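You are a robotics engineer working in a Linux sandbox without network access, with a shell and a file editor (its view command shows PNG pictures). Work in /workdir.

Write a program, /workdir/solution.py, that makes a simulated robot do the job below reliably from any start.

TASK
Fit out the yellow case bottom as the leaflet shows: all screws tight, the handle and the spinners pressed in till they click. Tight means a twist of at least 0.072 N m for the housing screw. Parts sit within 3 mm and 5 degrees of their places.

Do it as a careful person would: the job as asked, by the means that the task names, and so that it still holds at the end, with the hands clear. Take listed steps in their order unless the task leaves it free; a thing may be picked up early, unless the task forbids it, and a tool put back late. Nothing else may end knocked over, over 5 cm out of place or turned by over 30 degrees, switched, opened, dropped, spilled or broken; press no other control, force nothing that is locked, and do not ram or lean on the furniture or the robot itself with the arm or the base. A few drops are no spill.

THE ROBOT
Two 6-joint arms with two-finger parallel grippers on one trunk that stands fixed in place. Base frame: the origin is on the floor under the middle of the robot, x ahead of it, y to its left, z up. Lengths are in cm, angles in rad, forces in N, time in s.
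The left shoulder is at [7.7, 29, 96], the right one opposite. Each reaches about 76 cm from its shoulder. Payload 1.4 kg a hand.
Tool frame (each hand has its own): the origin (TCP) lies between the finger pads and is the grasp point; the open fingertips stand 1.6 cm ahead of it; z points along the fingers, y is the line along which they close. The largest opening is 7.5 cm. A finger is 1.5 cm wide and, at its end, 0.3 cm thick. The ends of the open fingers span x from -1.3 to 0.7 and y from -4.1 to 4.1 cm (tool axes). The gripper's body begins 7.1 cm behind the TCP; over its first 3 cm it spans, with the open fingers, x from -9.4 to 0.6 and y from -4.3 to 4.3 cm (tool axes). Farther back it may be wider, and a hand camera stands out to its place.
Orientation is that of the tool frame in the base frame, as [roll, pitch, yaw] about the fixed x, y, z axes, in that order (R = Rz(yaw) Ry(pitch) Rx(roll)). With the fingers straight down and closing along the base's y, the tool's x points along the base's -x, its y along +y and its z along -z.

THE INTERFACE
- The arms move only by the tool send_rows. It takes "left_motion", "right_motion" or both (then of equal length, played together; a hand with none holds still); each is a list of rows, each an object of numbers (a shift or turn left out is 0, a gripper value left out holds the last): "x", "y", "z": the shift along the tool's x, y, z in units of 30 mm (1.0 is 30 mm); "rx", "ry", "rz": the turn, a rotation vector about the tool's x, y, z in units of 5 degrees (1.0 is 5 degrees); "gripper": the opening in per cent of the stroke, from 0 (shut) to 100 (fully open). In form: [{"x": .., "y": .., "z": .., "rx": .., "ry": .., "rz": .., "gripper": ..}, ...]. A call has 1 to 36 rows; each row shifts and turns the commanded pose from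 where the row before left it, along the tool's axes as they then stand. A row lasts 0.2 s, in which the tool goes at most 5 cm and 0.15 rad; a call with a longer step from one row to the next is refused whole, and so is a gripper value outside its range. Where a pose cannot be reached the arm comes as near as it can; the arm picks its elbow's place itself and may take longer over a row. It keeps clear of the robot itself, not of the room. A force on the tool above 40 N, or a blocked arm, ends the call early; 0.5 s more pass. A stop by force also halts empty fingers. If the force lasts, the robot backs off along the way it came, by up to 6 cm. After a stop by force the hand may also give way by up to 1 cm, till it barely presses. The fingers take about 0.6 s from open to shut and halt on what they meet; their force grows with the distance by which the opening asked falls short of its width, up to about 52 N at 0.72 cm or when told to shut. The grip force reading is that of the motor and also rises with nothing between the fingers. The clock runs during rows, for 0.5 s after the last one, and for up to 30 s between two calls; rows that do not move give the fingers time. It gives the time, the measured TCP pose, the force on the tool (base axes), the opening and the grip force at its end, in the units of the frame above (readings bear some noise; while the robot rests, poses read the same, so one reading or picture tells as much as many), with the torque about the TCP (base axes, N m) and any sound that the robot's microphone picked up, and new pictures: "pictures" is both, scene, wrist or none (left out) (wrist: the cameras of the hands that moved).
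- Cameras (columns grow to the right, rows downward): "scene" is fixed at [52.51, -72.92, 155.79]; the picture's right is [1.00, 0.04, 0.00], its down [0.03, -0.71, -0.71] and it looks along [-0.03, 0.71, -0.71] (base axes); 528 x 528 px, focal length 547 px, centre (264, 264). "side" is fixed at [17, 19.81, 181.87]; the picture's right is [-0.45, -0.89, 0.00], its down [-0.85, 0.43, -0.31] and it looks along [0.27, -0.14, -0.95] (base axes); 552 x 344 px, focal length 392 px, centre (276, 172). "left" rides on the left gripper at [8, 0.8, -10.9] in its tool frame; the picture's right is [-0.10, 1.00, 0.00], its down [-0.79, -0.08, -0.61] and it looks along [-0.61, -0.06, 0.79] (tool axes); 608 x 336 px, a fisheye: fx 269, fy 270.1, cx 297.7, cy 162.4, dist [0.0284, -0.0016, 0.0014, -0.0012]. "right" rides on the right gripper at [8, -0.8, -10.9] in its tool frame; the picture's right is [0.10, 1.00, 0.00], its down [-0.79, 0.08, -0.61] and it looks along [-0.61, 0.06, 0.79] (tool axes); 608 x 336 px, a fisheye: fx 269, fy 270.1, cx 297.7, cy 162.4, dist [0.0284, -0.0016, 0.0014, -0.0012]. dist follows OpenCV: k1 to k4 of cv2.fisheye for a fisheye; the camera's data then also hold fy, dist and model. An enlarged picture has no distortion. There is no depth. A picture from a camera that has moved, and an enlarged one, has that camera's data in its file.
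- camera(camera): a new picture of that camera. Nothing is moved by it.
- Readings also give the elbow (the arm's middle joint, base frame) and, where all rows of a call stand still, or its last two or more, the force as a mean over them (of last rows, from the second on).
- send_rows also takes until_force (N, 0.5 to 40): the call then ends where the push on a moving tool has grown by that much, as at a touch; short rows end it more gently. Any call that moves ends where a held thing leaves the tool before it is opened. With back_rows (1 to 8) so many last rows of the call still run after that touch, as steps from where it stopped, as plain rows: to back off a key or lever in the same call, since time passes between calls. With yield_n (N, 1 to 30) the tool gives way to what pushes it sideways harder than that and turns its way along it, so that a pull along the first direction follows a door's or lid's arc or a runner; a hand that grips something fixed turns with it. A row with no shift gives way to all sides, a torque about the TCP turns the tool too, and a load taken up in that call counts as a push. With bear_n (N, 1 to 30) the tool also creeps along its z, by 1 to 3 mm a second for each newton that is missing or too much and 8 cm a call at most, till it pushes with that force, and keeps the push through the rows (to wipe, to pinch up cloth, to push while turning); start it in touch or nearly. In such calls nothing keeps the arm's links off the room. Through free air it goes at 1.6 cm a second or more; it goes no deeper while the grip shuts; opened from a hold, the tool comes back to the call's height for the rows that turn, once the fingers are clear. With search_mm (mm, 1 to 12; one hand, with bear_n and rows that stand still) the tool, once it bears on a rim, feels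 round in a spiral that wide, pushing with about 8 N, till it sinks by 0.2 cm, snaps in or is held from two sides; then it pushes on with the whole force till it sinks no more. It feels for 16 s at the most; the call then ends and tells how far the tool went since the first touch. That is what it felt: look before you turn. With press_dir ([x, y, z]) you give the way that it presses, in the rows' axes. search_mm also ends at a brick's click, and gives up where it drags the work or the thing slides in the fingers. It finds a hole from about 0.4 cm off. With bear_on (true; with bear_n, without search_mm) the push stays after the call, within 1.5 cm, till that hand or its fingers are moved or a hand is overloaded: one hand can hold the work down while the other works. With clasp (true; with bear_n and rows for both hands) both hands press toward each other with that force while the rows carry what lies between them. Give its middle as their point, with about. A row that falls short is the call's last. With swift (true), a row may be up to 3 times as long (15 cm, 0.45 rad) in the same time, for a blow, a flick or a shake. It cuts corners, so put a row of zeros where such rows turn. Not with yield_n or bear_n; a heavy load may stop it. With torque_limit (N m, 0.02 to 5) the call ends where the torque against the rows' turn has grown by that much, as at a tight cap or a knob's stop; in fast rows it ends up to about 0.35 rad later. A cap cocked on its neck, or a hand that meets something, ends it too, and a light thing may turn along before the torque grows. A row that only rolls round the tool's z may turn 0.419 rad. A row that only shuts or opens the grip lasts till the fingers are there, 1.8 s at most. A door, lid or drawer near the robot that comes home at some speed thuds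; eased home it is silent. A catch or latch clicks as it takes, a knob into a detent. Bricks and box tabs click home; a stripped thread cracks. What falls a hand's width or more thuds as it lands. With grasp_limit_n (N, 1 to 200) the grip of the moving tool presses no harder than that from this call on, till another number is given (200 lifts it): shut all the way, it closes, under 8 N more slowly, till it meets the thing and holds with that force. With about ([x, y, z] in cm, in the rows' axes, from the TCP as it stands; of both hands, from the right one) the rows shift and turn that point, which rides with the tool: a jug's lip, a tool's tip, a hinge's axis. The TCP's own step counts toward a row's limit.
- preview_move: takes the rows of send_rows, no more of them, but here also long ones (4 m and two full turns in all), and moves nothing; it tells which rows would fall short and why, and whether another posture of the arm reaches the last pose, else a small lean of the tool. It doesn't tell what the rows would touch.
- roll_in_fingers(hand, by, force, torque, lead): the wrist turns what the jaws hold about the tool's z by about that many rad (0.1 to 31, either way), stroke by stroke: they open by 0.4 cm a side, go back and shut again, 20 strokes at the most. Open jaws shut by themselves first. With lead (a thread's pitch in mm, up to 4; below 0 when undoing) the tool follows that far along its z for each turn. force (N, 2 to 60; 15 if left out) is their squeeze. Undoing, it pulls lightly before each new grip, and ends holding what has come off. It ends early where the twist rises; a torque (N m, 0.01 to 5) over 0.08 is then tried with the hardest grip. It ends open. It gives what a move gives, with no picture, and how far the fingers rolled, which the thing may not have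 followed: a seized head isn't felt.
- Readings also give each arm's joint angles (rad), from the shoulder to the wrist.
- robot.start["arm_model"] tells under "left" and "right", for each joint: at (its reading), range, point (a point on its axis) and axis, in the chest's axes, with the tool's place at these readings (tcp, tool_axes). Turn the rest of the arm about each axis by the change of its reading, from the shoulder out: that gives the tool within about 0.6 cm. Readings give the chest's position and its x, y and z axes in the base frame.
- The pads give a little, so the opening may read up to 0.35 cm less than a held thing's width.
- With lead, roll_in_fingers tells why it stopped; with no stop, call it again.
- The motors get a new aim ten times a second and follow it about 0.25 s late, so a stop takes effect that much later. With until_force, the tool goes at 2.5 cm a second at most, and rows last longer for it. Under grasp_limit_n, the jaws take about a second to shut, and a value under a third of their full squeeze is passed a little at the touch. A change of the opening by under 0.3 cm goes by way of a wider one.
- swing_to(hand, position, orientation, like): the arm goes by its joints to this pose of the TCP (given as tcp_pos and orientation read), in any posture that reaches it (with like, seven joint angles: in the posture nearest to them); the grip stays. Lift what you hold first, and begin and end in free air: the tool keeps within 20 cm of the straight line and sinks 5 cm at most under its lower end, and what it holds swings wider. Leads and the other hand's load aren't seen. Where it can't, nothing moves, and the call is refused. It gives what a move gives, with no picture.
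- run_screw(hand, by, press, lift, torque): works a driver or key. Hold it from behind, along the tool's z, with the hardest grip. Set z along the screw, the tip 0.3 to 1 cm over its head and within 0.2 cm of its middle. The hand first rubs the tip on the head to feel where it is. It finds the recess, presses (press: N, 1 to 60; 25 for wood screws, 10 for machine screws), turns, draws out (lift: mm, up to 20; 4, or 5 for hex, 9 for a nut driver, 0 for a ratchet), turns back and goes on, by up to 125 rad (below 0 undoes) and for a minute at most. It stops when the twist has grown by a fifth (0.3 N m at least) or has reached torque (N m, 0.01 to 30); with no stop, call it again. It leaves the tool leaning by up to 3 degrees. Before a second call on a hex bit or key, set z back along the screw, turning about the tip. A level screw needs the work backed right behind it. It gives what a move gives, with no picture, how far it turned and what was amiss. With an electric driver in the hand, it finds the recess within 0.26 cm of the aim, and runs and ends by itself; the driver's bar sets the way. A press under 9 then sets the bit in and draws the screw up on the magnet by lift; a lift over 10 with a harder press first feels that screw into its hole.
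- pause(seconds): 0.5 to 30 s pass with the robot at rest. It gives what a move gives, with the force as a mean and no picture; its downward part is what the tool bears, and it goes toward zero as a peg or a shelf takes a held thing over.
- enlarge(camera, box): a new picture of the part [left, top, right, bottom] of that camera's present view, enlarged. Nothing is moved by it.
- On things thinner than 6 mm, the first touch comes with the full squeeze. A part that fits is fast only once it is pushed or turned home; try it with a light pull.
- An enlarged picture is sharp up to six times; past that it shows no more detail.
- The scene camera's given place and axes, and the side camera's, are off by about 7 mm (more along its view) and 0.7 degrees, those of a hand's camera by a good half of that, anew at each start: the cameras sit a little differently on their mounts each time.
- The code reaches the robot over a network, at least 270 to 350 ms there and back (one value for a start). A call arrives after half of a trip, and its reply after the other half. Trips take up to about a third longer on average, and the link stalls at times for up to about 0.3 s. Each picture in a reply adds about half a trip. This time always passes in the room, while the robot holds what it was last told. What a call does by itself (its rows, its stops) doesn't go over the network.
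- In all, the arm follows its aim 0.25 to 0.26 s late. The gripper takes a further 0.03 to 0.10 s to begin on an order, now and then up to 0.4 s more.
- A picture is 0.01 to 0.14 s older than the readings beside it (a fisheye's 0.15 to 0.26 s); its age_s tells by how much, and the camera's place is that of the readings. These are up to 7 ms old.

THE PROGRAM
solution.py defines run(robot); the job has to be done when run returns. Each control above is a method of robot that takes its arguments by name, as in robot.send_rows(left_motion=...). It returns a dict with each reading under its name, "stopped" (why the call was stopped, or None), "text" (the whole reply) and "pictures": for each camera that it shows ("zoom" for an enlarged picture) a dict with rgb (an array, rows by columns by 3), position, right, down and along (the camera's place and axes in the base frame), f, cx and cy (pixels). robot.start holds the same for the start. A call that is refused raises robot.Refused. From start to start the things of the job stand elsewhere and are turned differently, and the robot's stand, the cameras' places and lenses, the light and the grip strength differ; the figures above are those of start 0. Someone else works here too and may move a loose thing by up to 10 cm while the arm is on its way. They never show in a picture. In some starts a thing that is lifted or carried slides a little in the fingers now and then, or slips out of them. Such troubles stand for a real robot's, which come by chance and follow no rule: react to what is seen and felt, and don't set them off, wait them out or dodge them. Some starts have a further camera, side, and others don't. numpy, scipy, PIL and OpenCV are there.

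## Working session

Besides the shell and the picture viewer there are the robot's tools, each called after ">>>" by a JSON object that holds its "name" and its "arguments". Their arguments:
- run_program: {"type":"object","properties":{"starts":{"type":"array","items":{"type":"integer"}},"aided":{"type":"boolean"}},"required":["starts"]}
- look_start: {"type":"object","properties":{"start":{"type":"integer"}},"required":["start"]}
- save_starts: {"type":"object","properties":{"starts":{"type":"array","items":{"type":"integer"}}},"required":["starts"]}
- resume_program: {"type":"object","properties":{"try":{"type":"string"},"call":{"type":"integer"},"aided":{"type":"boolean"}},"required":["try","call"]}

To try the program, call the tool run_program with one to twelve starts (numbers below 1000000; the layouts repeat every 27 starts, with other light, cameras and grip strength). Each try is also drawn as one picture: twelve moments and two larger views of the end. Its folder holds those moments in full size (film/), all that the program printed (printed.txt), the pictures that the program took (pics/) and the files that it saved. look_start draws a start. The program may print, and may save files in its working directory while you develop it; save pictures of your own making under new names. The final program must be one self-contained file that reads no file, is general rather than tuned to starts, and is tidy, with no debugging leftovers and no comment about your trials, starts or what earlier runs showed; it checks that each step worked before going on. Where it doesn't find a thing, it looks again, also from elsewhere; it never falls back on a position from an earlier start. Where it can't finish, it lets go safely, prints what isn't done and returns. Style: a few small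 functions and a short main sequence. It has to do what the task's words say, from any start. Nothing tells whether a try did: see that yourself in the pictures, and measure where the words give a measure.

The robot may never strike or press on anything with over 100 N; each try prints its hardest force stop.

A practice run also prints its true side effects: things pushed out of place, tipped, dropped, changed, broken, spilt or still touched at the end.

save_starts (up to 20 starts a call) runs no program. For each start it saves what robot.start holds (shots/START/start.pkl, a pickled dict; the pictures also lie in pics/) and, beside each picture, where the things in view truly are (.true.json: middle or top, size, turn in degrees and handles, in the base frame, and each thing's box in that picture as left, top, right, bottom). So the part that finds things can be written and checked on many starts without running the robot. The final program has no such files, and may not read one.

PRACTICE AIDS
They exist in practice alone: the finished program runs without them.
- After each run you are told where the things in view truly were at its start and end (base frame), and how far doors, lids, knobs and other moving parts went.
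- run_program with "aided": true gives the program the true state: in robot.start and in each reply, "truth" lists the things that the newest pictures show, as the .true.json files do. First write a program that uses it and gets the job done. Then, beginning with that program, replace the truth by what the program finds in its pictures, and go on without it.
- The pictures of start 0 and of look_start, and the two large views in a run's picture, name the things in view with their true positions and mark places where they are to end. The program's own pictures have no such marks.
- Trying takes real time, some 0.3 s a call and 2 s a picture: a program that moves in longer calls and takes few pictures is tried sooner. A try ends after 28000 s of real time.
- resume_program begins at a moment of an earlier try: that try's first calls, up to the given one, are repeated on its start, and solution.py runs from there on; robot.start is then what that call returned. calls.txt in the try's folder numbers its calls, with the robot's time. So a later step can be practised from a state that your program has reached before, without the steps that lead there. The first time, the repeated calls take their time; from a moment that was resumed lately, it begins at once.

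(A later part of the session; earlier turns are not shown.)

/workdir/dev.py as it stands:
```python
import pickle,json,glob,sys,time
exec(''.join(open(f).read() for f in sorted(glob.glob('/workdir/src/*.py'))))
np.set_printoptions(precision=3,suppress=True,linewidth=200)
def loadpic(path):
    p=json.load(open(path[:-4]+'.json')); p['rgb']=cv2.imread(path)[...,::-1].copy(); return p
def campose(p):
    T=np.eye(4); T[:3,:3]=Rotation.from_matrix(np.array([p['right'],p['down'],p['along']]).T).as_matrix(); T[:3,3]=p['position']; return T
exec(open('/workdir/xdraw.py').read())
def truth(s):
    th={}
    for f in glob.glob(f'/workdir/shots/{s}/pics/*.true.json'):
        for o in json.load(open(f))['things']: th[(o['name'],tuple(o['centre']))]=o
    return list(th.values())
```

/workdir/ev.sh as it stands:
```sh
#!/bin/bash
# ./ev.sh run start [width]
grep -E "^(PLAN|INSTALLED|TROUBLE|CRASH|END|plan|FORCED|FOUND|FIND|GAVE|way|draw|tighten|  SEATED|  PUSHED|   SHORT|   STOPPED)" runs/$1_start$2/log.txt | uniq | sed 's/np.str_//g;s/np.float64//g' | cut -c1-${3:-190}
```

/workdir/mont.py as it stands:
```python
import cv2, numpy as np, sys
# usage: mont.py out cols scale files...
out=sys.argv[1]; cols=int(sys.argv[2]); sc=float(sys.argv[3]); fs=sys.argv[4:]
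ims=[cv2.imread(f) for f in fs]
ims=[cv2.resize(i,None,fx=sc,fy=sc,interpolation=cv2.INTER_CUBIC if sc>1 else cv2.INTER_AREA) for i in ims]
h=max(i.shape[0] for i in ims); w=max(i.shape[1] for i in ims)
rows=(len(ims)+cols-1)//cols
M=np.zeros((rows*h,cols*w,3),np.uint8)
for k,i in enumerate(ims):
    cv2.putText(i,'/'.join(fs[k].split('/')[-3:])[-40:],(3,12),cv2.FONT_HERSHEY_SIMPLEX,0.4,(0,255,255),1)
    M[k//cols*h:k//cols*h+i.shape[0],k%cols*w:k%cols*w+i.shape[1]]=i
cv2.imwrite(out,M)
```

```bash
cd /workdir && cat xh.py; ls runs/037_start68 | head -30; ls runs/037_start68/pics | wc -l
```

```text
import pickle, time, os
np.set_printoptions(precision=2, suppress=True, linewidth=220)
def log(*a):
    with open('log.txt','a') as f: print(*a,file=f)
NFIT=[0]; CLOCK=[0]
_best_fit=best_fit
def best_fit(views,shape,prior,spread,enough=0.8,tries=6):
    t=time.time(); r=_best_fit(views,shape,prior,spread,enough,tries); NFIT[0]+=1
    name=[k for k,v in globals().items() if v is shape]; d=gap(prior,r[0]); d[3:]/=DEG
    log('   fit%03d'%NFIT[0],name[0] if name else 'x','t=%.0f m=%.2f'%(CLOCK[0],r[1]),'d',d,'sd',np.sqrt(np.diag(r[2]))[:3],'%.1fs'%(time.time()-t))
    cv2.imwrite('fit%03d.jpg'%NFIT[0],draw(views[0],[(shape,r[0])],1 if views[0].dist is None else 1.5,True))
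    v=views[0]; nm=lambda sh:[k for k,x in SHAPES.items() if x is sh][0] if any(x is sh for x in SHAPES.values()) else (sh.solids,sh.spacing)
    if shape is not None: pickle.dump(dict(pic={**v.raw,'rgb':cv2.imencode('.jpg',v.raw['rgb'],[1,97])[1]},cam=v.camera,others=[(nm(a),T) for a,T in v.others],shape=nm(shape),prior=prior,spread=spread,res=r,enough=enough),open('fit%03d.pkl'%NFIT[0],'wb'))
    return r
_vinit=View.__init__
def vinit(self,picture,*a):
    _vinit(self,picture,*a); self.raw=picture
View.__init__=vinit
_read=Arm.read
def read(self,reply):
    _read(self,reply); CLOCK[0]=reply.get('t',0)
    if reply.get('stopped'): log('   STOPPED',reply['t'],reply['stopped'])
    extra=[l for l in reply['text'].split('\n') if not l.startswith(('left','right','chest','t:'))] if reply.get('t',0)>0 else []
    if any(extra) and not reply.get('stopped'): log('   TEXT',reply['t'],extra)
Arm.read=read
_picture=Arm.picture
def picture(self,*a):
    P=self.pose; p,c=_picture(self,*a); d=np.linalg.norm(gap(P,self.pose)[:3])
    if d>0.1: log('   MOVED since reading %.2f'%d,p.get('age_s'))
    return p,c
Arm.picture=picture
class Counted:
    def __init__(s,robot,n=0): s.r,s.n=robot,n; s.start=robot.start; s.Refused=robot.Refused
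    def __getattr__(s,name):
        def call(*a,**k):
            s.n+=1; return getattr(s.r,name)(*a,**k)
        return call
SHAPES={k:v for k,v in globals().items() if isinstance(v,Shape)}; SHAPES.update(F0=FINGERS[0],F1=FINGERS[1])
HOLDLIST=[h for d in (HOLDS,ANY_HOLDS) for l in d.values() for h in l]
def checkpoint(bench,tag,**extra):
    th=bench.things; ix=lambda t:None if t is None else th.index(t)
    sp=lambda p:p and (ix(p.base),p.local,p.depth)
    d=dict(table=bench.table,setbacks=bench.setbacks,things=[(t.name,[k for k,v in SHAPES.items() if v is t.shape][0],t.T,ix(t.base),{k:(sp(v) if k=='spot' else v) for k,v in t.__dict__.items() if k not in('name','shape','T','base')}) for t in th],
           arms=[({k:(v and HOLDLIST.index(v)+1 if k=='hold' else v) for k,v in a.__dict__.items() if k not in('robot','held','reply','chain','fisheye')},ix(a.held)) for a in bench.arms],n=bench.robot.n,extra=extra,nfit=NFIT[0],
           start={k:(v if k!='pictures' else {c:{**p,'rgb':cv2.imencode('.jpg',p['rgb'],[1,80])[1] if c=='scene' else None,'shape':p['rgb'].shape} for c,p in v.items()}) for k,v in START[0].items() if k not in('text','truth')})
    pickle.dump(d,open(f'ck_{tag}.pkl','wb')); log('CHECKPOINT',tag,'call',bench.robot.n,'t',CLOCK[0])
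START=[None]
def restore(d,r):
    r.start=d['start']
    for p in r.start['pictures'].values(): p['rgb']=np.zeros(p['shape'],np.uint8) if p['rgb'] is None or p['rgb'].ndim==3 else cv2.imdecode(p['rgb'],1)
    r.start['text']=''; b=Bench(r); b.table=d['table']; b.setbacks=d.get('setbacks',0)
    for name,sh,T,base,rest in d['things']: b.add(name,SHAPES[sh],T).__dict__.update(rest)
    at=lambda i:None if i is None else b.things[i]
    for t,row in zip(b.things,d['things']): t.base=at(row[3]); t.spot=t.spot and Spot(at(t.spot[0]),*t.spot[1:])
    for a,(dd,h) in zip(b.arms,d['arms']): a.__dict__.update(dd); a.held=at(h); a.hold=a.hold and HOLDLIST[a.hold-1]
    return b
def begin(robot):
    if 'CK' not in globals():
        START[0]=robot.start; return Bench(Counted(robot))
    import base64,zlib; d=pickle.loads(zlib.decompress(base64.b64decode(CK))); r=Counted(robot,d['n']); START[0]=d['start']; NFIT[0]=d['nfit']
    return restore(d,r)
def tell_truth(bench,names):
    r=bench.robot.camera(camera='scene')
    for o in r.get('truth',[]):
        if any(n in o['name'] for n in names): log('   TRUTH',o['name'],o['centre'],o['yaw'],o['tilt'],o['foot_top_z'])
def snap(bench,arm,pt,r,name):
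    p,c=arm.picture(pt,r); cv2.imwrite(name+'.jpg',(255*(p['rgb'][::-1,::-1,::-1]/255.)**0.65).astype(np.uint8)); pickle.dump((p,c,arm.pose,arm.width),open(name+'.pkl','wb'))
DD=np.array([1,1,1,57.3,57.3,57.3])
def truth_of(bench,part,wide=False):
    r=bench.robot.camera(camera='scene')
    for o in r.get('truth',[]):
        d=np.linalg.norm(np.array(o['centre'][:2])-part.T[:2,3])
        if 'case' in o['name'] or (o['name'].endswith(part.name) and (wide or d<5)): log('   TRUTH',o['name'],o['centre'],o['yaw'],o['tilt'],o['foot_top_z'])
calls.txt
ck_housing49.pkl
ck_housing80.pkl
ck_survey.pkl
ck_trouble103.pkl
ck_trouble110.pkl
ck_trouble117.pkl
ck_trouble123.pkl
ck_trouble129.pkl
ck_trouble135.pkl
ck_trouble141.pkl
ck_trouble147.pkl
ck_trouble153.pkl
ck_trouble159.pkl
ck_trouble165.pkl
ck_trouble171.pkl
ck_trouble96.pkl
film
film.png
fit001.jpg
fit001.pkl
fit002.jpg
fit002.pkl
fit003.jpg
fit003.pkl
fit004.jpg
fit004.pkl
fit005.jpg
fit005.pkl
fit006.jpg
100
```

```bash
cd /workdir && for s in 59 60 57; do echo "=== $s"; ./ev.sh 037 $s 260 | grep -v "^  SEATED housing" | awk '/INSTALLED housing/{n++} n>=4' | head -48; done
```

```text
=== 59
INSTALLED housing t 682.0 setbacks 2
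plan screw [ 36.48 -13.19  75.45] -> [61.34 10.47 79.7 ] housing goal left Hold tilt 33 tool z [ 0.3  -0.46 -0.84] [ 0.48 -0.26 -0.84] incline -0.00 cost 2.01
   STOPPED 723.2 stopped in row 2 (left hand): the held thing left the tool; the commanded pose is now the measured one
TROUBLE stopped in row 2 (left hand): the held thing left the tool; the commanded pose is now the measured one
plan screw [ 37.67 -16.89  75.69] -> [61.34 10.47 79.7 ] housing goal left Hold tilt 33 tool z [ 0.24 -0.49 -0.83] [ 0.48 -0.26 -0.84] incline 0.00 cost 2.31
  SEATED screw over seat -0.09 seen -0.01 clicks 0
tighten left tilt 35.999999999999986 [ 30. -10.]
INSTALLED screw t 1344.3 setbacks 1
plan screw [ 37.03 -13.19  75.66] -> [48.89 11.   79.74] housing goal left Hold tilt 24 tool z [ 0.28 -0.29 -0.91] [ 0.37 -0.17 -0.91] incline -0.01 cost 1.65
   STOPPED 1405.4 stopped in row 5 (left hand): the force on the tool passed its limit at 40 N (the readings are from after the stop); the commanded pose is now the measured one
  SEATED screw over seat -0.27 seen -0.30 clicks 0
tighten left tilt 11.999999999999956 [  15. -105.]
INSTALLED screw t 1830.0 setbacks 0
plan screw [ 38.43 -21.03  75.68] -> [61.04 -6.56 79.68] housing goal right Hold tilt 33 tool z [ 0.55 -0.   -0.83] [ 0.51  0.19 -0.84] incline -0.01 cost 2.10
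  SEATED screw over seat -0.34 seen -0.17 clicks 0
tighten right tilt 35.999999999999986 [ 10. -20.]
INSTALLED screw t 2564.4 setbacks 0
plan screw [ 39.27 -25.1   75.3 ] -> [49.13 -7.32 79.86] housing goal right Hold tilt 21 tool z [ 0.37  0.02 -0.93] [ 0.3   0.2  -0.93] incline -0.00 cost 1.52
  SEATED screw over seat 0.27 seen 0.34 clicks 0
TROUBLE the screw doesn't go home
way on (array([49.02, -7.  , 79.84]), True)
  SEATED screw over seat 0.31 seen 0.37 clicks 0
TROUBLE the screw doesn't go home
way on (array([49.11, -7.07, 79.82]), True)
  SEATED screw over seat 0.28 seen 0.33 clicks 0
TROUBLE the screw doesn't go home
way on (array([49.12, -7.09, 79.86]), True)
  SEATED screw over seat -0.07 seen -0.05 clicks 0
tighten right tilt 23.99999999999999 [130.  10.]
   SHORT [('right hand out of reach, approached as far as the arm can', "row 1 (row 1: the arm can't take that pose from this posture; short by 0.0 cm and 0.07 rad)")] [0.51 0.76 1.46 0.49 1.68 0.3 ] [ 0.43  1.1   0.86  1.29  1.15 -1.87]
TROUBLE the right arm fell short
tighten right tilt 17.999999999999986 [135.  15.]
   SHORT [('right hand out of reach, approached as far as the arm can', "row 1 (row 1: the arm can't take that pose from this posture; short by 0.0 cm and 0.087 rad)")] [0.48 0.82 1.34 0.61 1.59 0.21] [ 0.47  1.07  0.9   1.26  1.26 -1.91]
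TROUBLE the right arm fell short
tighten right tilt 15.000000000000018 [135.  15.]
   SHORT [('right hand out of reach, approached as far as the arm can', "row 1 (row 1: the arm can't take that pose from this posture; short by 0.0 cm and 0.052 rad)")] [0.48 0.88 1.23 0.73 1.58 0.21] [ 0.48  1.04  0.95  1.21  1.31 -1.89]
TROUBLE the right arm fell short
tighten right tilt 17.999999999999986 [135.  15.]
   SHORT [('right hand out of reach, approached as far as the arm can', "row 1 (row 1: the arm can't take that pose from this posture; short by 0.0 cm and 0.052 rad)")] [0.49 0.85 1.28 0.68 1.62 0.23] [ 0.47  1.06  0.92  1.25  1.26 -1.91]
TROUBLE the right arm fell short
tighten right tilt 11.999999999999956 [135.  15.]
   SHORT [('right hand out of reach, approached as far as the arm can', "row 1 (row 1: the arm can't take that pose from this posture; short by 0.0 cm and 0.052 rad)")] [0.47 0.91 1.16 0.79 1.57 0.21] [ 0.5   1.02  1.    1.16  1.36 -1.87]
TROUBLE the right arm fell short
tighten right tilt 8.999999999999984 [140.  20.]
   SHORT [('right hand out of reach, approached as far as the arm can', "row 1 (row 1: the arm can't take that pose from this posture; short by 0.0 cm and 0.052 rad)")] [0.48 1.01 0.97 0.97 1.58 0.13] [ 0.51  0.99  1.05  1.14  1.41 -1.93]
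TROUBLE the right arm fell short
tighten right tilt 20.999999999999982 [135.  15.]
   SHORT [('right hand out of reach, approached as far as the arm can', "row 1 (row 1: the arm can't take that pose from this posture; short by 0.0 cm and 0.07 rad)")] [0.5  0.8  1.39 0.58 1.63 0.21] [ 0.45  1.09  0.87  1.29  1.21 -1.94]
=== 60
INSTALLED housing t 438.2 setbacks 0
plan screw [ 38.94 -23.48  75.37] -> [61.79 10.29 79.97] housing goal left Hold tilt 39 tool z [ 0.4  -0.49 -0.78] [ 0.6  -0.2  -0.78] incline -0.00 cost 2.51
  SEATED screw over seat -0.20 seen -0.15 clicks 0
tighten left tilt 33.00000000000001 [ 25. -20.]
INSTALLED screw t 1113.5 setbacks 0
plan screw [ 38.87 -27.58  75.76] -> [49.41 11.23 79.82] housing goal right Hold tilt 33 tool z [ 0.54 -0.13 -0.83] [ 0.38  0.39 -0.84] incline -0.01 cost 2.09
  SEATED screw over seat -0.16 seen -0.11 clicks 0
tighten left tilt 17.999999999999986 [  10. -110.]
INSTALLED screw t 1557.8 setbacks 0
plan screw [ 38.06 -31.18  75.28] -> [60.67 -8.16 79.66] housing goal right Hold tilt 33 tool z [ 0.49 -0.25 -0.83] [ 0.51  0.18 -0.84] incline -0.00 cost 2.00
  SEATED screw over seat 0.30 seen 0.37 clicks 0
TROUBLE the screw doesn't go home
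way on (array([60.86, -8.04, 79.78]), True)
  SEATED screw over seat 0.24 seen 0.28 clicks 0
TROUBLE the screw doesn't go home
way on (array([60.97, -8.08, 79.81]), True)
  SEATED screw over seat 0.30 seen 0.33 clicks 0
TROUBLE the screw doesn't go home
way on (array([ 38.03, -31.56,  75.26]), False)
TROUBLE the screw doesn't go in
way on (array([ 37.72, -31.54,  75.37]), False)
plan screw [ 38.16 -31.59  75.22] -> [60.95 -8.06 79.81] housing goal right Hold tilt 39 tool z [ 0.53  0.34 -0.78] [ 0.61  0.16 -0.77] incline -0.01 cost 3.51
  SEATED screw over seat -0.34 seen -0.28 clicks 0
tighten right tilt 29.99999999999999 [ 25. -10.]
INSTALLED screw t 2673.0 setbacks 4
plan screw [ 37.11 -35.14  75.31] -> [49.3  -8.68 79.62] housing goal right Hold tilt 18 tool z [ 0.28 -0.15 -0.95] [ 0.29  0.13 -0.95] incline -0.00 cost 1.49
  SEATED screw over seat 0.29 seen 0.31 clicks 0
TROUBLE the screw doesn't go home
way on (array([49.13, -8.52, 79.78]), True)
  SEATED screw over seat 0.24 seen 0.35 clicks 0
TROUBLE the screw doesn't go home
way on (array([49.09, -8.5 , 79.75]), True)
  SEATED screw over seat -0.49 seen -0.36 clicks 0
tighten right tilt 17.999999999999986 [135.  15.]
   SHORT [('right hand out of reach, approached as far as the arm can', "row 1 (row 1: the arm can't take that pose from this posture; short by 0.0 cm and 0.07 rad)")] [0.5  0.79 1.39 0.59 1.61 0.22] [ 0.48  1.04  0.96  1.24  1.28 -1.92]
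TROUBLE the right arm fell short
tighten right tilt 11.999999999999956 [135.  15.]
   SHORT [('right hand out of reach, approached as far as the arm can', "row 1 (row 1: the arm can't take that pose from this posture; short by 0.0 cm and 0.052 rad)")] [0.5  0.92 1.13 0.84 1.62 0.22] [ 0.51  0.99  1.07  1.14  1.38 -1.87]
TROUBLE the right arm fell short
tighten right tilt 11.999999999999956 [135.  15.]
   SHORT [('right hand out of reach, approached as far as the arm can', "row 1 (row 1: the arm can't take that pose from this posture; short by 0.0 cm and 0.052 rad)")] [0.49 0.9  1.17 0.8  1.59 0.21] [ 0.51  0.99  1.06  1.14  1.38 -1.87]
TROUBLE the right arm fell short
tighten right tilt 11.999999999999956 [135.  15.]
INSTALLED screw t 3306.8 setbacks 5
plan handle [39.72 33.89 73.82] -> [55.93  1.07 77.82] case goal left Hold tilt 48 tool z [ 0.18  0.72 -0.67] [-0.03 -0.74 -0.67] incline -0.00 cost 3.86
  SEATED handle over seat -0.06 seen -0.05 clicks 1
INSTALLED handle t 3388.8 setbacks 0
plan bush [ 45.7  -22.38  75.42] -> [63.29 13.79 81.29] housing goal left Hold tilt 45 tool z [ 0.45 -0.54 -0.71] [ 0.48 -0.52 -0.7 ] incline -0.00 cost 3.21
=== 57
INSTALLED housing t 595.4 setbacks 0
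plan screw [ 38.79 -22.52  75.41] -> [59.74 11.83 79.8 ] housing goal left Hold tilt 36 tool z [ 0.28 -0.52 -0.81] [ 0.58 -0.1  -0.81] incline -0.00 cost 2.32
TROUBLE the screw isn't where it was
FIND screw [ 38.97 -23.28  75.81]
FOUND 3.14 [ 38.85 -22.27  75.41] lean 4 in screw rack
plan screw [ 38.85 -22.27  75.41] -> [59.74 11.83 79.8 ] housing goal left Hold tilt 36 tool z [ 0.33 -0.5  -0.8 ] [ 0.58  0.1  -0.81] incline 0.07 cost 2.97
  SEATED screw over seat -0.34 seen -0.35 clicks 0
tighten left tilt 27.00000000000001 [ 25. -65.]
INSTALLED screw t 1123.9 setbacks 1
plan screw [ 38.33 -26.64  75.93] -> [47.36 10.69 79.75] housing goal right Hold tilt 30 tool z [ 0.49 -0.13 -0.86] [ 0.38  0.33 -0.86] incline -0.02 cost 1.93
  SEATED screw over seat -0.10 seen -0.08 clicks 0
tighten left tilt 8.999999999999984 [  20. -100.]
INSTALLED screw t 1591.0 setbacks 0
plan screw [ 37.5  -30.24  75.3 ] -> [61.74 -5.65 79.69] housing goal right Hold tilt 36 tool z [ 0.51 -0.31 -0.8 ] [ 0.53  0.25 -0.81] incline 0.00 cost 2.20
  SEATED screw over seat -0.45 seen -0.36 clicks 0
tighten right tilt 39.0 [ 15. -20.]
INSTALLED screw t 2327.2 setbacks 0
plan screw [ 36.66 -34.46  75.36] -> [50.81 -7.53 79.81] housing goal right Hold tilt 21 tool z [ 0.35 -0.11 -0.93] [ 0.34  0.12 -0.93] incline -0.00 cost 1.54
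  SEATED screw over seat 0.28 seen 0.37 clicks 0
TROUBLE the screw doesn't go home
way on (array([50.81, -7.25, 79.82]), True)
  SEATED screw over seat 0.13 seen 0.18 clicks 0
tighten right tilt 23.99999999999999 [125.   5.]
TROUBLE the screw isn't where it was
FIND screw [50.95 -7.4  79.8 ]
FOUND 2.54 [51.08 -7.02 79.92] lean 7 by case
plan screw [51.08 -7.02 79.92] -> [50.77 -7.23 79.84] housing goal right Hold tilt 33 tool z [ 0.43  0.19 -0.88] [ 0.43  0.33 -0.84] incline -0.08 cost 2.56
  SEATED screw over seat 0.28 seen 0.24 clicks 0
TROUBLE the screw doesn't go home
way on (array([50.63, -7.46, 79.9 ]), True)
  SEATED screw over seat -0.31 seen -0.21 clicks 0
tighten right tilt 17.999999999999986 [135.  15.]
   SHORT [('right hand out of reach, approached as far as the arm can', "row 1 (row 1: the arm can't take that pose from this posture; short by 0.0 cm and 0.07 rad)")] [0.47 0.88 1.23 0.69 1.58 0.19] [ 0.45  1.17  0.71  1.36  1.25 -1.94]
TROUBLE the right arm fell short
tighten right tilt 20.999999999999982 [130.  10.]
INSTALLED screw t 2986.0 setbacks 4
plan handle [41.45 34.55 73.86] -> [55.6   3.01 77.86] case goal left Hold tilt 36 tool z [ 0.27  0.52 -0.81] [ 0.08 -0.58 -0.81] incline -0.00 cost 2.28
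  SEATED handle over seat -0.02 seen -0.02 clicks 1
INSTALLED handle t 3065.3 setbacks 0
plan bush [ 46.13 -21.63  75.42] -> [60.18 16.55 81.14] housing goal left Hold tilt 42 tool z [ 0.45 -0.5  -0.74] [ 0.64 -0.21 -0.74] incline 0.00 cost 3.31
  SEATED bush over seat 0.28 seen 0.28 clicks 0
TROUBLE the bush doesn't go home
way on (array([49.31,  4.81, 78.98]), False)
plan bush [49.34  4.57 79.11] -> [60.05 16.56 81.2 ] housing goal left Hold tilt 33 tool z [ 0.41 -0.37 -0.84] [ 0.46 -0.32 -0.83] incline 0.00 cost 2.52
  SEATED bush over seat 0.12 seen 0.14 clicks 0
  PUSHED bush, seen over seat 0.08
INSTALLED bush t 3246.0 setbacks 1
plan bush [ 46.3  -25.74  76.13] -> [47.79 14.91 81.14] housing goal right Hold tilt 39 tool z [ 0.62 -0.12 -0.78] [ 0.35  0.52 -0.78] incline -0.01 cost 2.61
```

```bash
cd /workdir && grep -n "SEATED screw" runs/037_start59/log.txt; n=$(grep -n "SEATED screw over seat 0.27" runs/037_start59/log.txt | head -1 | cut -d: -f1); sed -n "$((n-48)),$((n+50))p" runs/037_start59/log.txt | cut -c1-200
```

```text
445:  SEATED screw over seat -0.09 seen -0.01 clicks 0
715:  SEATED screw over seat -0.27 seen -0.30 clicks 0
1029:  SEATED screw over seat -0.34 seen -0.17 clicks 0
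1557:  SEATED screw over seat 0.27 seen 0.34 clicks 0
1610:  SEATED screw over seat 0.31 seen 0.37 clicks 0
1661:  SEATED screw over seat 0.28 seen 0.33 clicks 0
1741:  SEATED screw over seat -0.07 seen -0.05 clicks 0
   TEXT 2585.5 ['stops so far: 1, the hardest at 40 N']
   TEXT 2586.8 ['stops so far: 1, the hardest at 40 N']
   closed 0.77 [ 0.16  0.03  0.06 -0.23  1.4  -0.02] 44.1
   TEXT 2589.3 ['stops so far: 1, the hardest at 40 N']
    lift [ 0.28 -0.    0.12  0.14 -0.39 -0.07] F [ 1.4  0.4 -0.6] w 0.77
   fit315 SCREW t=2589 m=0.62 d [-0.09  0.02 -0.01 -3.36  4.1   0.76] sd [0.07 0.01 0.06] 0.3s
    held screw change [-0.09  0.02 -0.01 -3.34  4.07  0.76] w 0.77
   TEXT 2594.7 ['stops so far: 1, the hardest at 40 N']
   fit316 CASE t=2595 m=0.69 d [-0.11  0.26  0.03 -0.03  0.13  0.12] sd [0.01 0.01 0.01] 0.7s
   fit317 HOUSING t=2595 m=0.67 d [-0.02  0.1  -0.05  0.16 -0.04 -0.04] sd [0.02 0.01 0.02] 0.7s
   fit318 SCREW t=2595 m=0.72 d [ 0.03  0.05  0.    0.1  -0.1   0.35] sd [0.05 0.04 0.05] 0.1s
    held screw change [ 0.03  0.05  0.    0.1  -0.1   0.35] w 0.77
   TEXT 2600.7 ['stops so far: 1, the hardest at 40 N']
    glide [-0.17 -0.04 -0.23 -0.42  0.34 -0.16] q2 1.44 F [-0.3  0.7 -0.2]
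   fit319 CASE t=2601 m=0.69 d [ 0.14 -0.17  0.06  0.06 -0.08 -0.24] sd [0.01 0.01 0.01] 0.3s
   fit320 HOUSING t=2601 m=0.63 d [-0.03  0.1  -0.03  0.23 -0.05 -0.  ] sd [0.02 0.01 0.02] 0.2s
   fit321 SCREW t=2601 m=0.68 d [-0.   -0.01  0.01  0.07  0.44  0.51] sd [0.05 0.04 0.05] 0.1s
    held screw change [-0.   -0.01  0.01  0.07  0.44  0.51] w 0.77
   TEXT 2605.8 ['stops so far: 1, the hardest at 40 N']
    glide [-0.11  0.14 -0.09 -0.1   0.16  0.05] q2 1.44 F [ 1.2 -0.1 -0.5]
   TEXT 2608.9 ['stops so far: 1, the hardest at 40 N']
    glide [-0.   -0.08 -0.09  0.12  0.03  0.15] q2 1.45 F [-0.4 -1.3 -0.7]
   TEXT 2612.2 ['stops so far: 1, the hardest at 40 N']
    glide [ 0.07 -0.1   0.11 -0.05 -0.01 -0.21] q2 1.44 F [-2.8 -0.6  0.6]
   TEXT 2615.4 ['stops so far: 1, the hardest at 40 N']
    glide [-0.15 -0.02  0.01 -0.15  0.27  0.16] q2 1.45 F [-1.2 -0.4 -1.3]
   TEXT 2616.9 ['stops so far: 1, the hardest at 40 N']
    lower: left 1.31 -> 0.33 F [-1.2 -0.5  0.4]
   TEXT 2618.6 ['stops so far: 1, the hardest at 40 N']
    lower: left 0.33 -> 0.17 F [0.7 0.2 2. ]
   TEXT 2620.2 ['stops so far: 1, the hardest at 40 N']
    lower: left 0.17 -> 0.15 F [1.  0.3 2. ]
   TEXT 2621.7 ['stops so far: 1, the hardest at 40 N']
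    lower: left 0.15 -> 0.13 F [-1.6 -0.4  1.1]
   entered? [-0.22  0.    0.2  -0.68  1.41  0.32] depth 0.47
   entered? [-0.22  0.    0.2  -0.68  1.41  0.32] depth 0.47
   TEXT 2623.5 ['stops so far: 1, the hardest at 40 N']
    bear (0, 0, -3) [-0.27 -0.01  0.16 -0.23  0.42  0.1 ] F [-2.9 -1.6  3. ] w 0.77
   press 3 N: over seat 0.16 clicks 0
   TEXT 2625.4 ['stops so far: 1, the hardest at 40 N']
    bear (0, 0, -6) [-0.27 -0.08  0.17 -0.23  0.42  0.1 ] F [ 0.2 -0.3  6.8] w 0.77
   press 6 N: over seat 0.13 clicks 0
   TEXT 2627.4 ['stops so far: 1, the hardest at 40 N']
    bear (0, 0, -1) [ 0.03  0.02  0.13 -0.   -0.   -0.  ] F [-0.7  0.5  0.7] w 0.77
   fit322 CASE t=2627 m=0.62 d [-0.1   0.1  -0.06 -0.   -0.06  0.1 ] sd [0.01 0.01 0.01] 1.7s
   fit323 HOUSING t=2627 m=0.63 d [-0.01  0.11 -0.03  0.19  0.11 -0.01] sd [0.02 0.01 0.02] 0.2s
   fit324 SCREW t=2627 m=0.58 d [ 0.01 -0.02  0.    0.5  -0.15 -0.05] sd [0.06 0.04 0.05] 0.8s
    held screw change [ 0.01 -0.02  0.    0.5  -0.15 -0.05] w 0.77
  SEATED screw over seat 0.27 seen 0.34 clicks 0
TROUBLE the screw doesn't go home
CHECKPOINT trouble1029 call 1029 t 2627.4
   TEXT 2633.3 ['stops so far: 1, the hardest at 40 N']
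   TEXT 2634.4 ['stops so far: 1, the hardest at 40 N']
   TEXT 2636.8 ['stops so far: 1, the hardest at 40 N']
    lift [ 0.02 -0.07 -0.18 -0.06  0.1  -0.11] F [ 0.3 -0.6  0. ] w 0.77
   fit325 SCREW t=2637 m=0.69 d [ 0.    0.01  0.   -0.48  0.27  1.08] sd [0.06 0.04 0.05] 0.1s
    held screw change [ 0.    0.01  0.   -0.48  0.27  1.08] w 0.77
way on (array([49.02, -7.  , 79.84]), True)
   TEXT 2640.1 ['stops so far: 1, the hardest at 40 N']
   fit326 CASE t=2640 m=0.66 d [-0.01  0.06  0.1  -0.    0.   -0.04] sd [0.01 0.01 0.01] 0.3s
   fit327 HOUSING t=2640 m=0.80 d [ 0.01  0.06 -0.04  0.07 -0.01 -0.15] sd [0.02 0.01 0.02] 0.2s
   fit328 SCREW t=2640 m=0.60 d [ 0.02 -0.01  0.03 -0.11 -0.36  0.66] sd [0.07 0.02 0.05] 0.4s
    held screw change [ 0.02 -0.01  0.03 -0.11 -0.36  0.66] w 0.77
   TEXT 2645.6 ['stops so far: 1, the hardest at 40 N']
    glide [-0.2  -0.1  -0.25 -0.29  0.44  0.1 ] q2 1.46 F [-1.3 -0.5 -1.4]
   fit329 CASE t=2646 m=0.70 d [ 0.1  -0.15 -0.05 -0.02 -0.01 -0.13] sd [0.01 0.01 0.01] 0.3s
   fit330 HOUSING t=2646 m=0.77 d [ 0.01  0.06 -0.04  0.09 -0.06 -0.15] sd [0.02 0.01 0.01] 0.2s
   fit331 SCREW t=2646 m=0.65 d [-0.03  0.01 -0.01  0.36  0.2   0.35] sd [0.06 0.02 0.05] 0.2s
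    held screw change [-0.03  0.01 -0.01  0.36  0.2   0.35] w 0.77
   TEXT 2651.0 ['stops so far: 1, the hardest at 40 N']
    glide [-0.22  0.06 -0.35 -0.07  0.36 -0.28] q2 1.45 F [ 0.1  0.5 -0.5]
   TEXT 2654.2 ['stops so far: 1, the hardest at 40 N']
    glide [-0.1  -0.11 -0.25 -0.06  0.38  0.01] q2 1.45 F [-0.3 -0.1  0.3]
   TEXT 2657.3 ['stops so far: 1, the hardest at 40 N']
    glide [ 0.13  0.03 -0.06  0.12 -0.18  0.  ] q2 1.44 F [-1.  -1.  -0.1]
   TEXT 2660.4 ['stops so far: 1, the hardest at 40 N']
    glide [ 0.1   0.09  0.48  0.21 -0.51  0.15] q2 1.45 F [-0.3  0.1 -0.2]
   TEXT 2662.0 ['stops so far: 1, the hardest at 40 N']
    lower: left 1.78 -> 0.76 F [-1.  -0.4  0.3]
   TEXT 2663.5 ['stops so far: 1, the hardest at 40 N']
    lower: left 0.76 -> 0.23 F [-2.1 -1.5  2.3]
   TEXT 2665.1 ['stops so far: 1, the hardest at 40 N']
    lower: left 0.23 -> 0.21 F [-2.  -0.4  1.3]
   TEXT 2666.6 ['stops so far: 1, the hardest at 40 N']
    lower: left 0.21 -> 0.21 F [-0.5 -1.1  1.5]
   entered? [-0.1   0.02  0.28 -0.64  1.16  0.14] depth 0.47
   TEXT 2668.7 ['stops so far: 1, the hardest at 40 N']
    bear (0, 0, -2.5) [ 0.    0.04 -0.03 -0.01  0.11  0.06] F [ 0.9 -0.7  3.2] w 0.77
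   entered? [-0.1   0.06  0.25 -0.65  1.27  0.19] depth 0.47
   TEXT 2670.6 ['stops so far: 1, the hardest at 40 N']
    bear (0, 0, -3) [-0.12 -0.01  0.22 -0.15  0.25  0.19] F [0.1 0.3 4.9] w 0.77
   press 3 N: over seat 0.26 clicks 0
   TEXT 2672.5 ['stops so far: 1, the hardest at 40 N']
    bear (0, 0, -6) [-0.17 -0.03  0.11  0.01  0.27  0.15] F [0.6 0.3 7. ] w 0.77
   press 6 N: over seat 0.17 clicks 0
   TEXT 2674.5 ['stops so far: 1, the hardest at 40 N']
    bear (0, 0, -1) [ 0.05  0.07  0.16  0.12 -0.1   0.1 ] F [ 0.2 -0.2  0.4] w 0.77
   fit332 CASE t=2674 m=0.73 d [-0.09  0.06 -0.05  0.03  0.12  0.08] sd [0.01 0.01 0.01] 0.3s
   fit333 HOUSING t=2674 m=0.83 d [ 0.07  0.06 -0.04  0.19  0.38 -0.26] sd [0.02 0.01 0.01] 0.3s
```

```bash
cd /workdir && R=runs/037_start59; python3 mont.py pics/m.png 3 0.9 $R/fit320.jpg $R/fit321.jpg $R/fit323.jpg $R/fit324.jpg $R/fit333.jpg $R/fit334.jpg; cat off.py; cat xdraw.py
```

```text
# offline replay helpers
exec(open('/workdir/dev.py').read())
def log(*a): print(*a)
SHAPES={k:v for k,v in globals().items() if isinstance(v,Shape)}
SHAPES.update(F0=FINGERS[0],F1=FINGERS[1])
def shape_of(x): return SHAPES[x] if isinstance(x,str) else Shape(*x)
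def load_fit(path):
    d=pickle.load(open(path,'rb')); p=d['pic']; p['rgb']=cv2.imdecode(p['rgb'],1); d['view']=View(p,d['cam'],[(shape_of(a),T) for a,T in d['others']]); d['name']=d['shape'] if isinstance(d['shape'],str) else 'x'; d['shape']=shape_of(d['shape']); return d
class R0: pass
HOLDLIST=[h for d in (HOLDS,ANY_HOLDS) for l in d.values() for h in l]
_x=open('/workdir/xh.py').read(); exec(_x[_x.index('def restore'):_x.index('def begin')])
def load_ck(path):
    d=pickle.load(open(path,'rb')); b=restore(d,R0()); b.extra=d.get('extra'); return b
DD=np.array([1,1,1,57.3,57.3,57.3])


def draw(view,items,scale=2,flip=False,crop=None):
    im=cv2.resize(np.clip(view.rgb*1.3,0,255).astype(np.uint8)[...,::-1],None,fx=scale,fy=scale,interpolation=cv2.INTER_CUBIC).copy()
    for (shape,T),col in zip(items,[(0,0,255),(0,255,0),(255,0,255),(255,255,0)]*15):
        try: o=Outline(view,shape,T,5000)
        except Exception: continue
        for u in view.project(apply(T,o.points)):
            c=np.round((u+0.5)*scale-0.5).astype(int); im[c[1]:c[1]+2,c[0]:c[0]+2]=col
    if crop: im=im[int(crop[1]*scale):int(crop[3]*scale),int(crop[0]*scale):int(crop[2]*scale)]
    return im[::-1,::-1].copy() if flip else im
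def tile(ims,cols,out):
    h=max(i.shape[0] for i in ims); w=max(i.shape[1] for i in ims)
    M=np.zeros(((len(ims)+cols-1)//cols*h,cols*w,3),np.uint8)
    for k,i in enumerate(ims): M[k//cols*h:k//cols*h+i.shape[0],k%cols*w:k%cols*w+i.shape[1]]=i
    cv2.imwrite(out,M)
```

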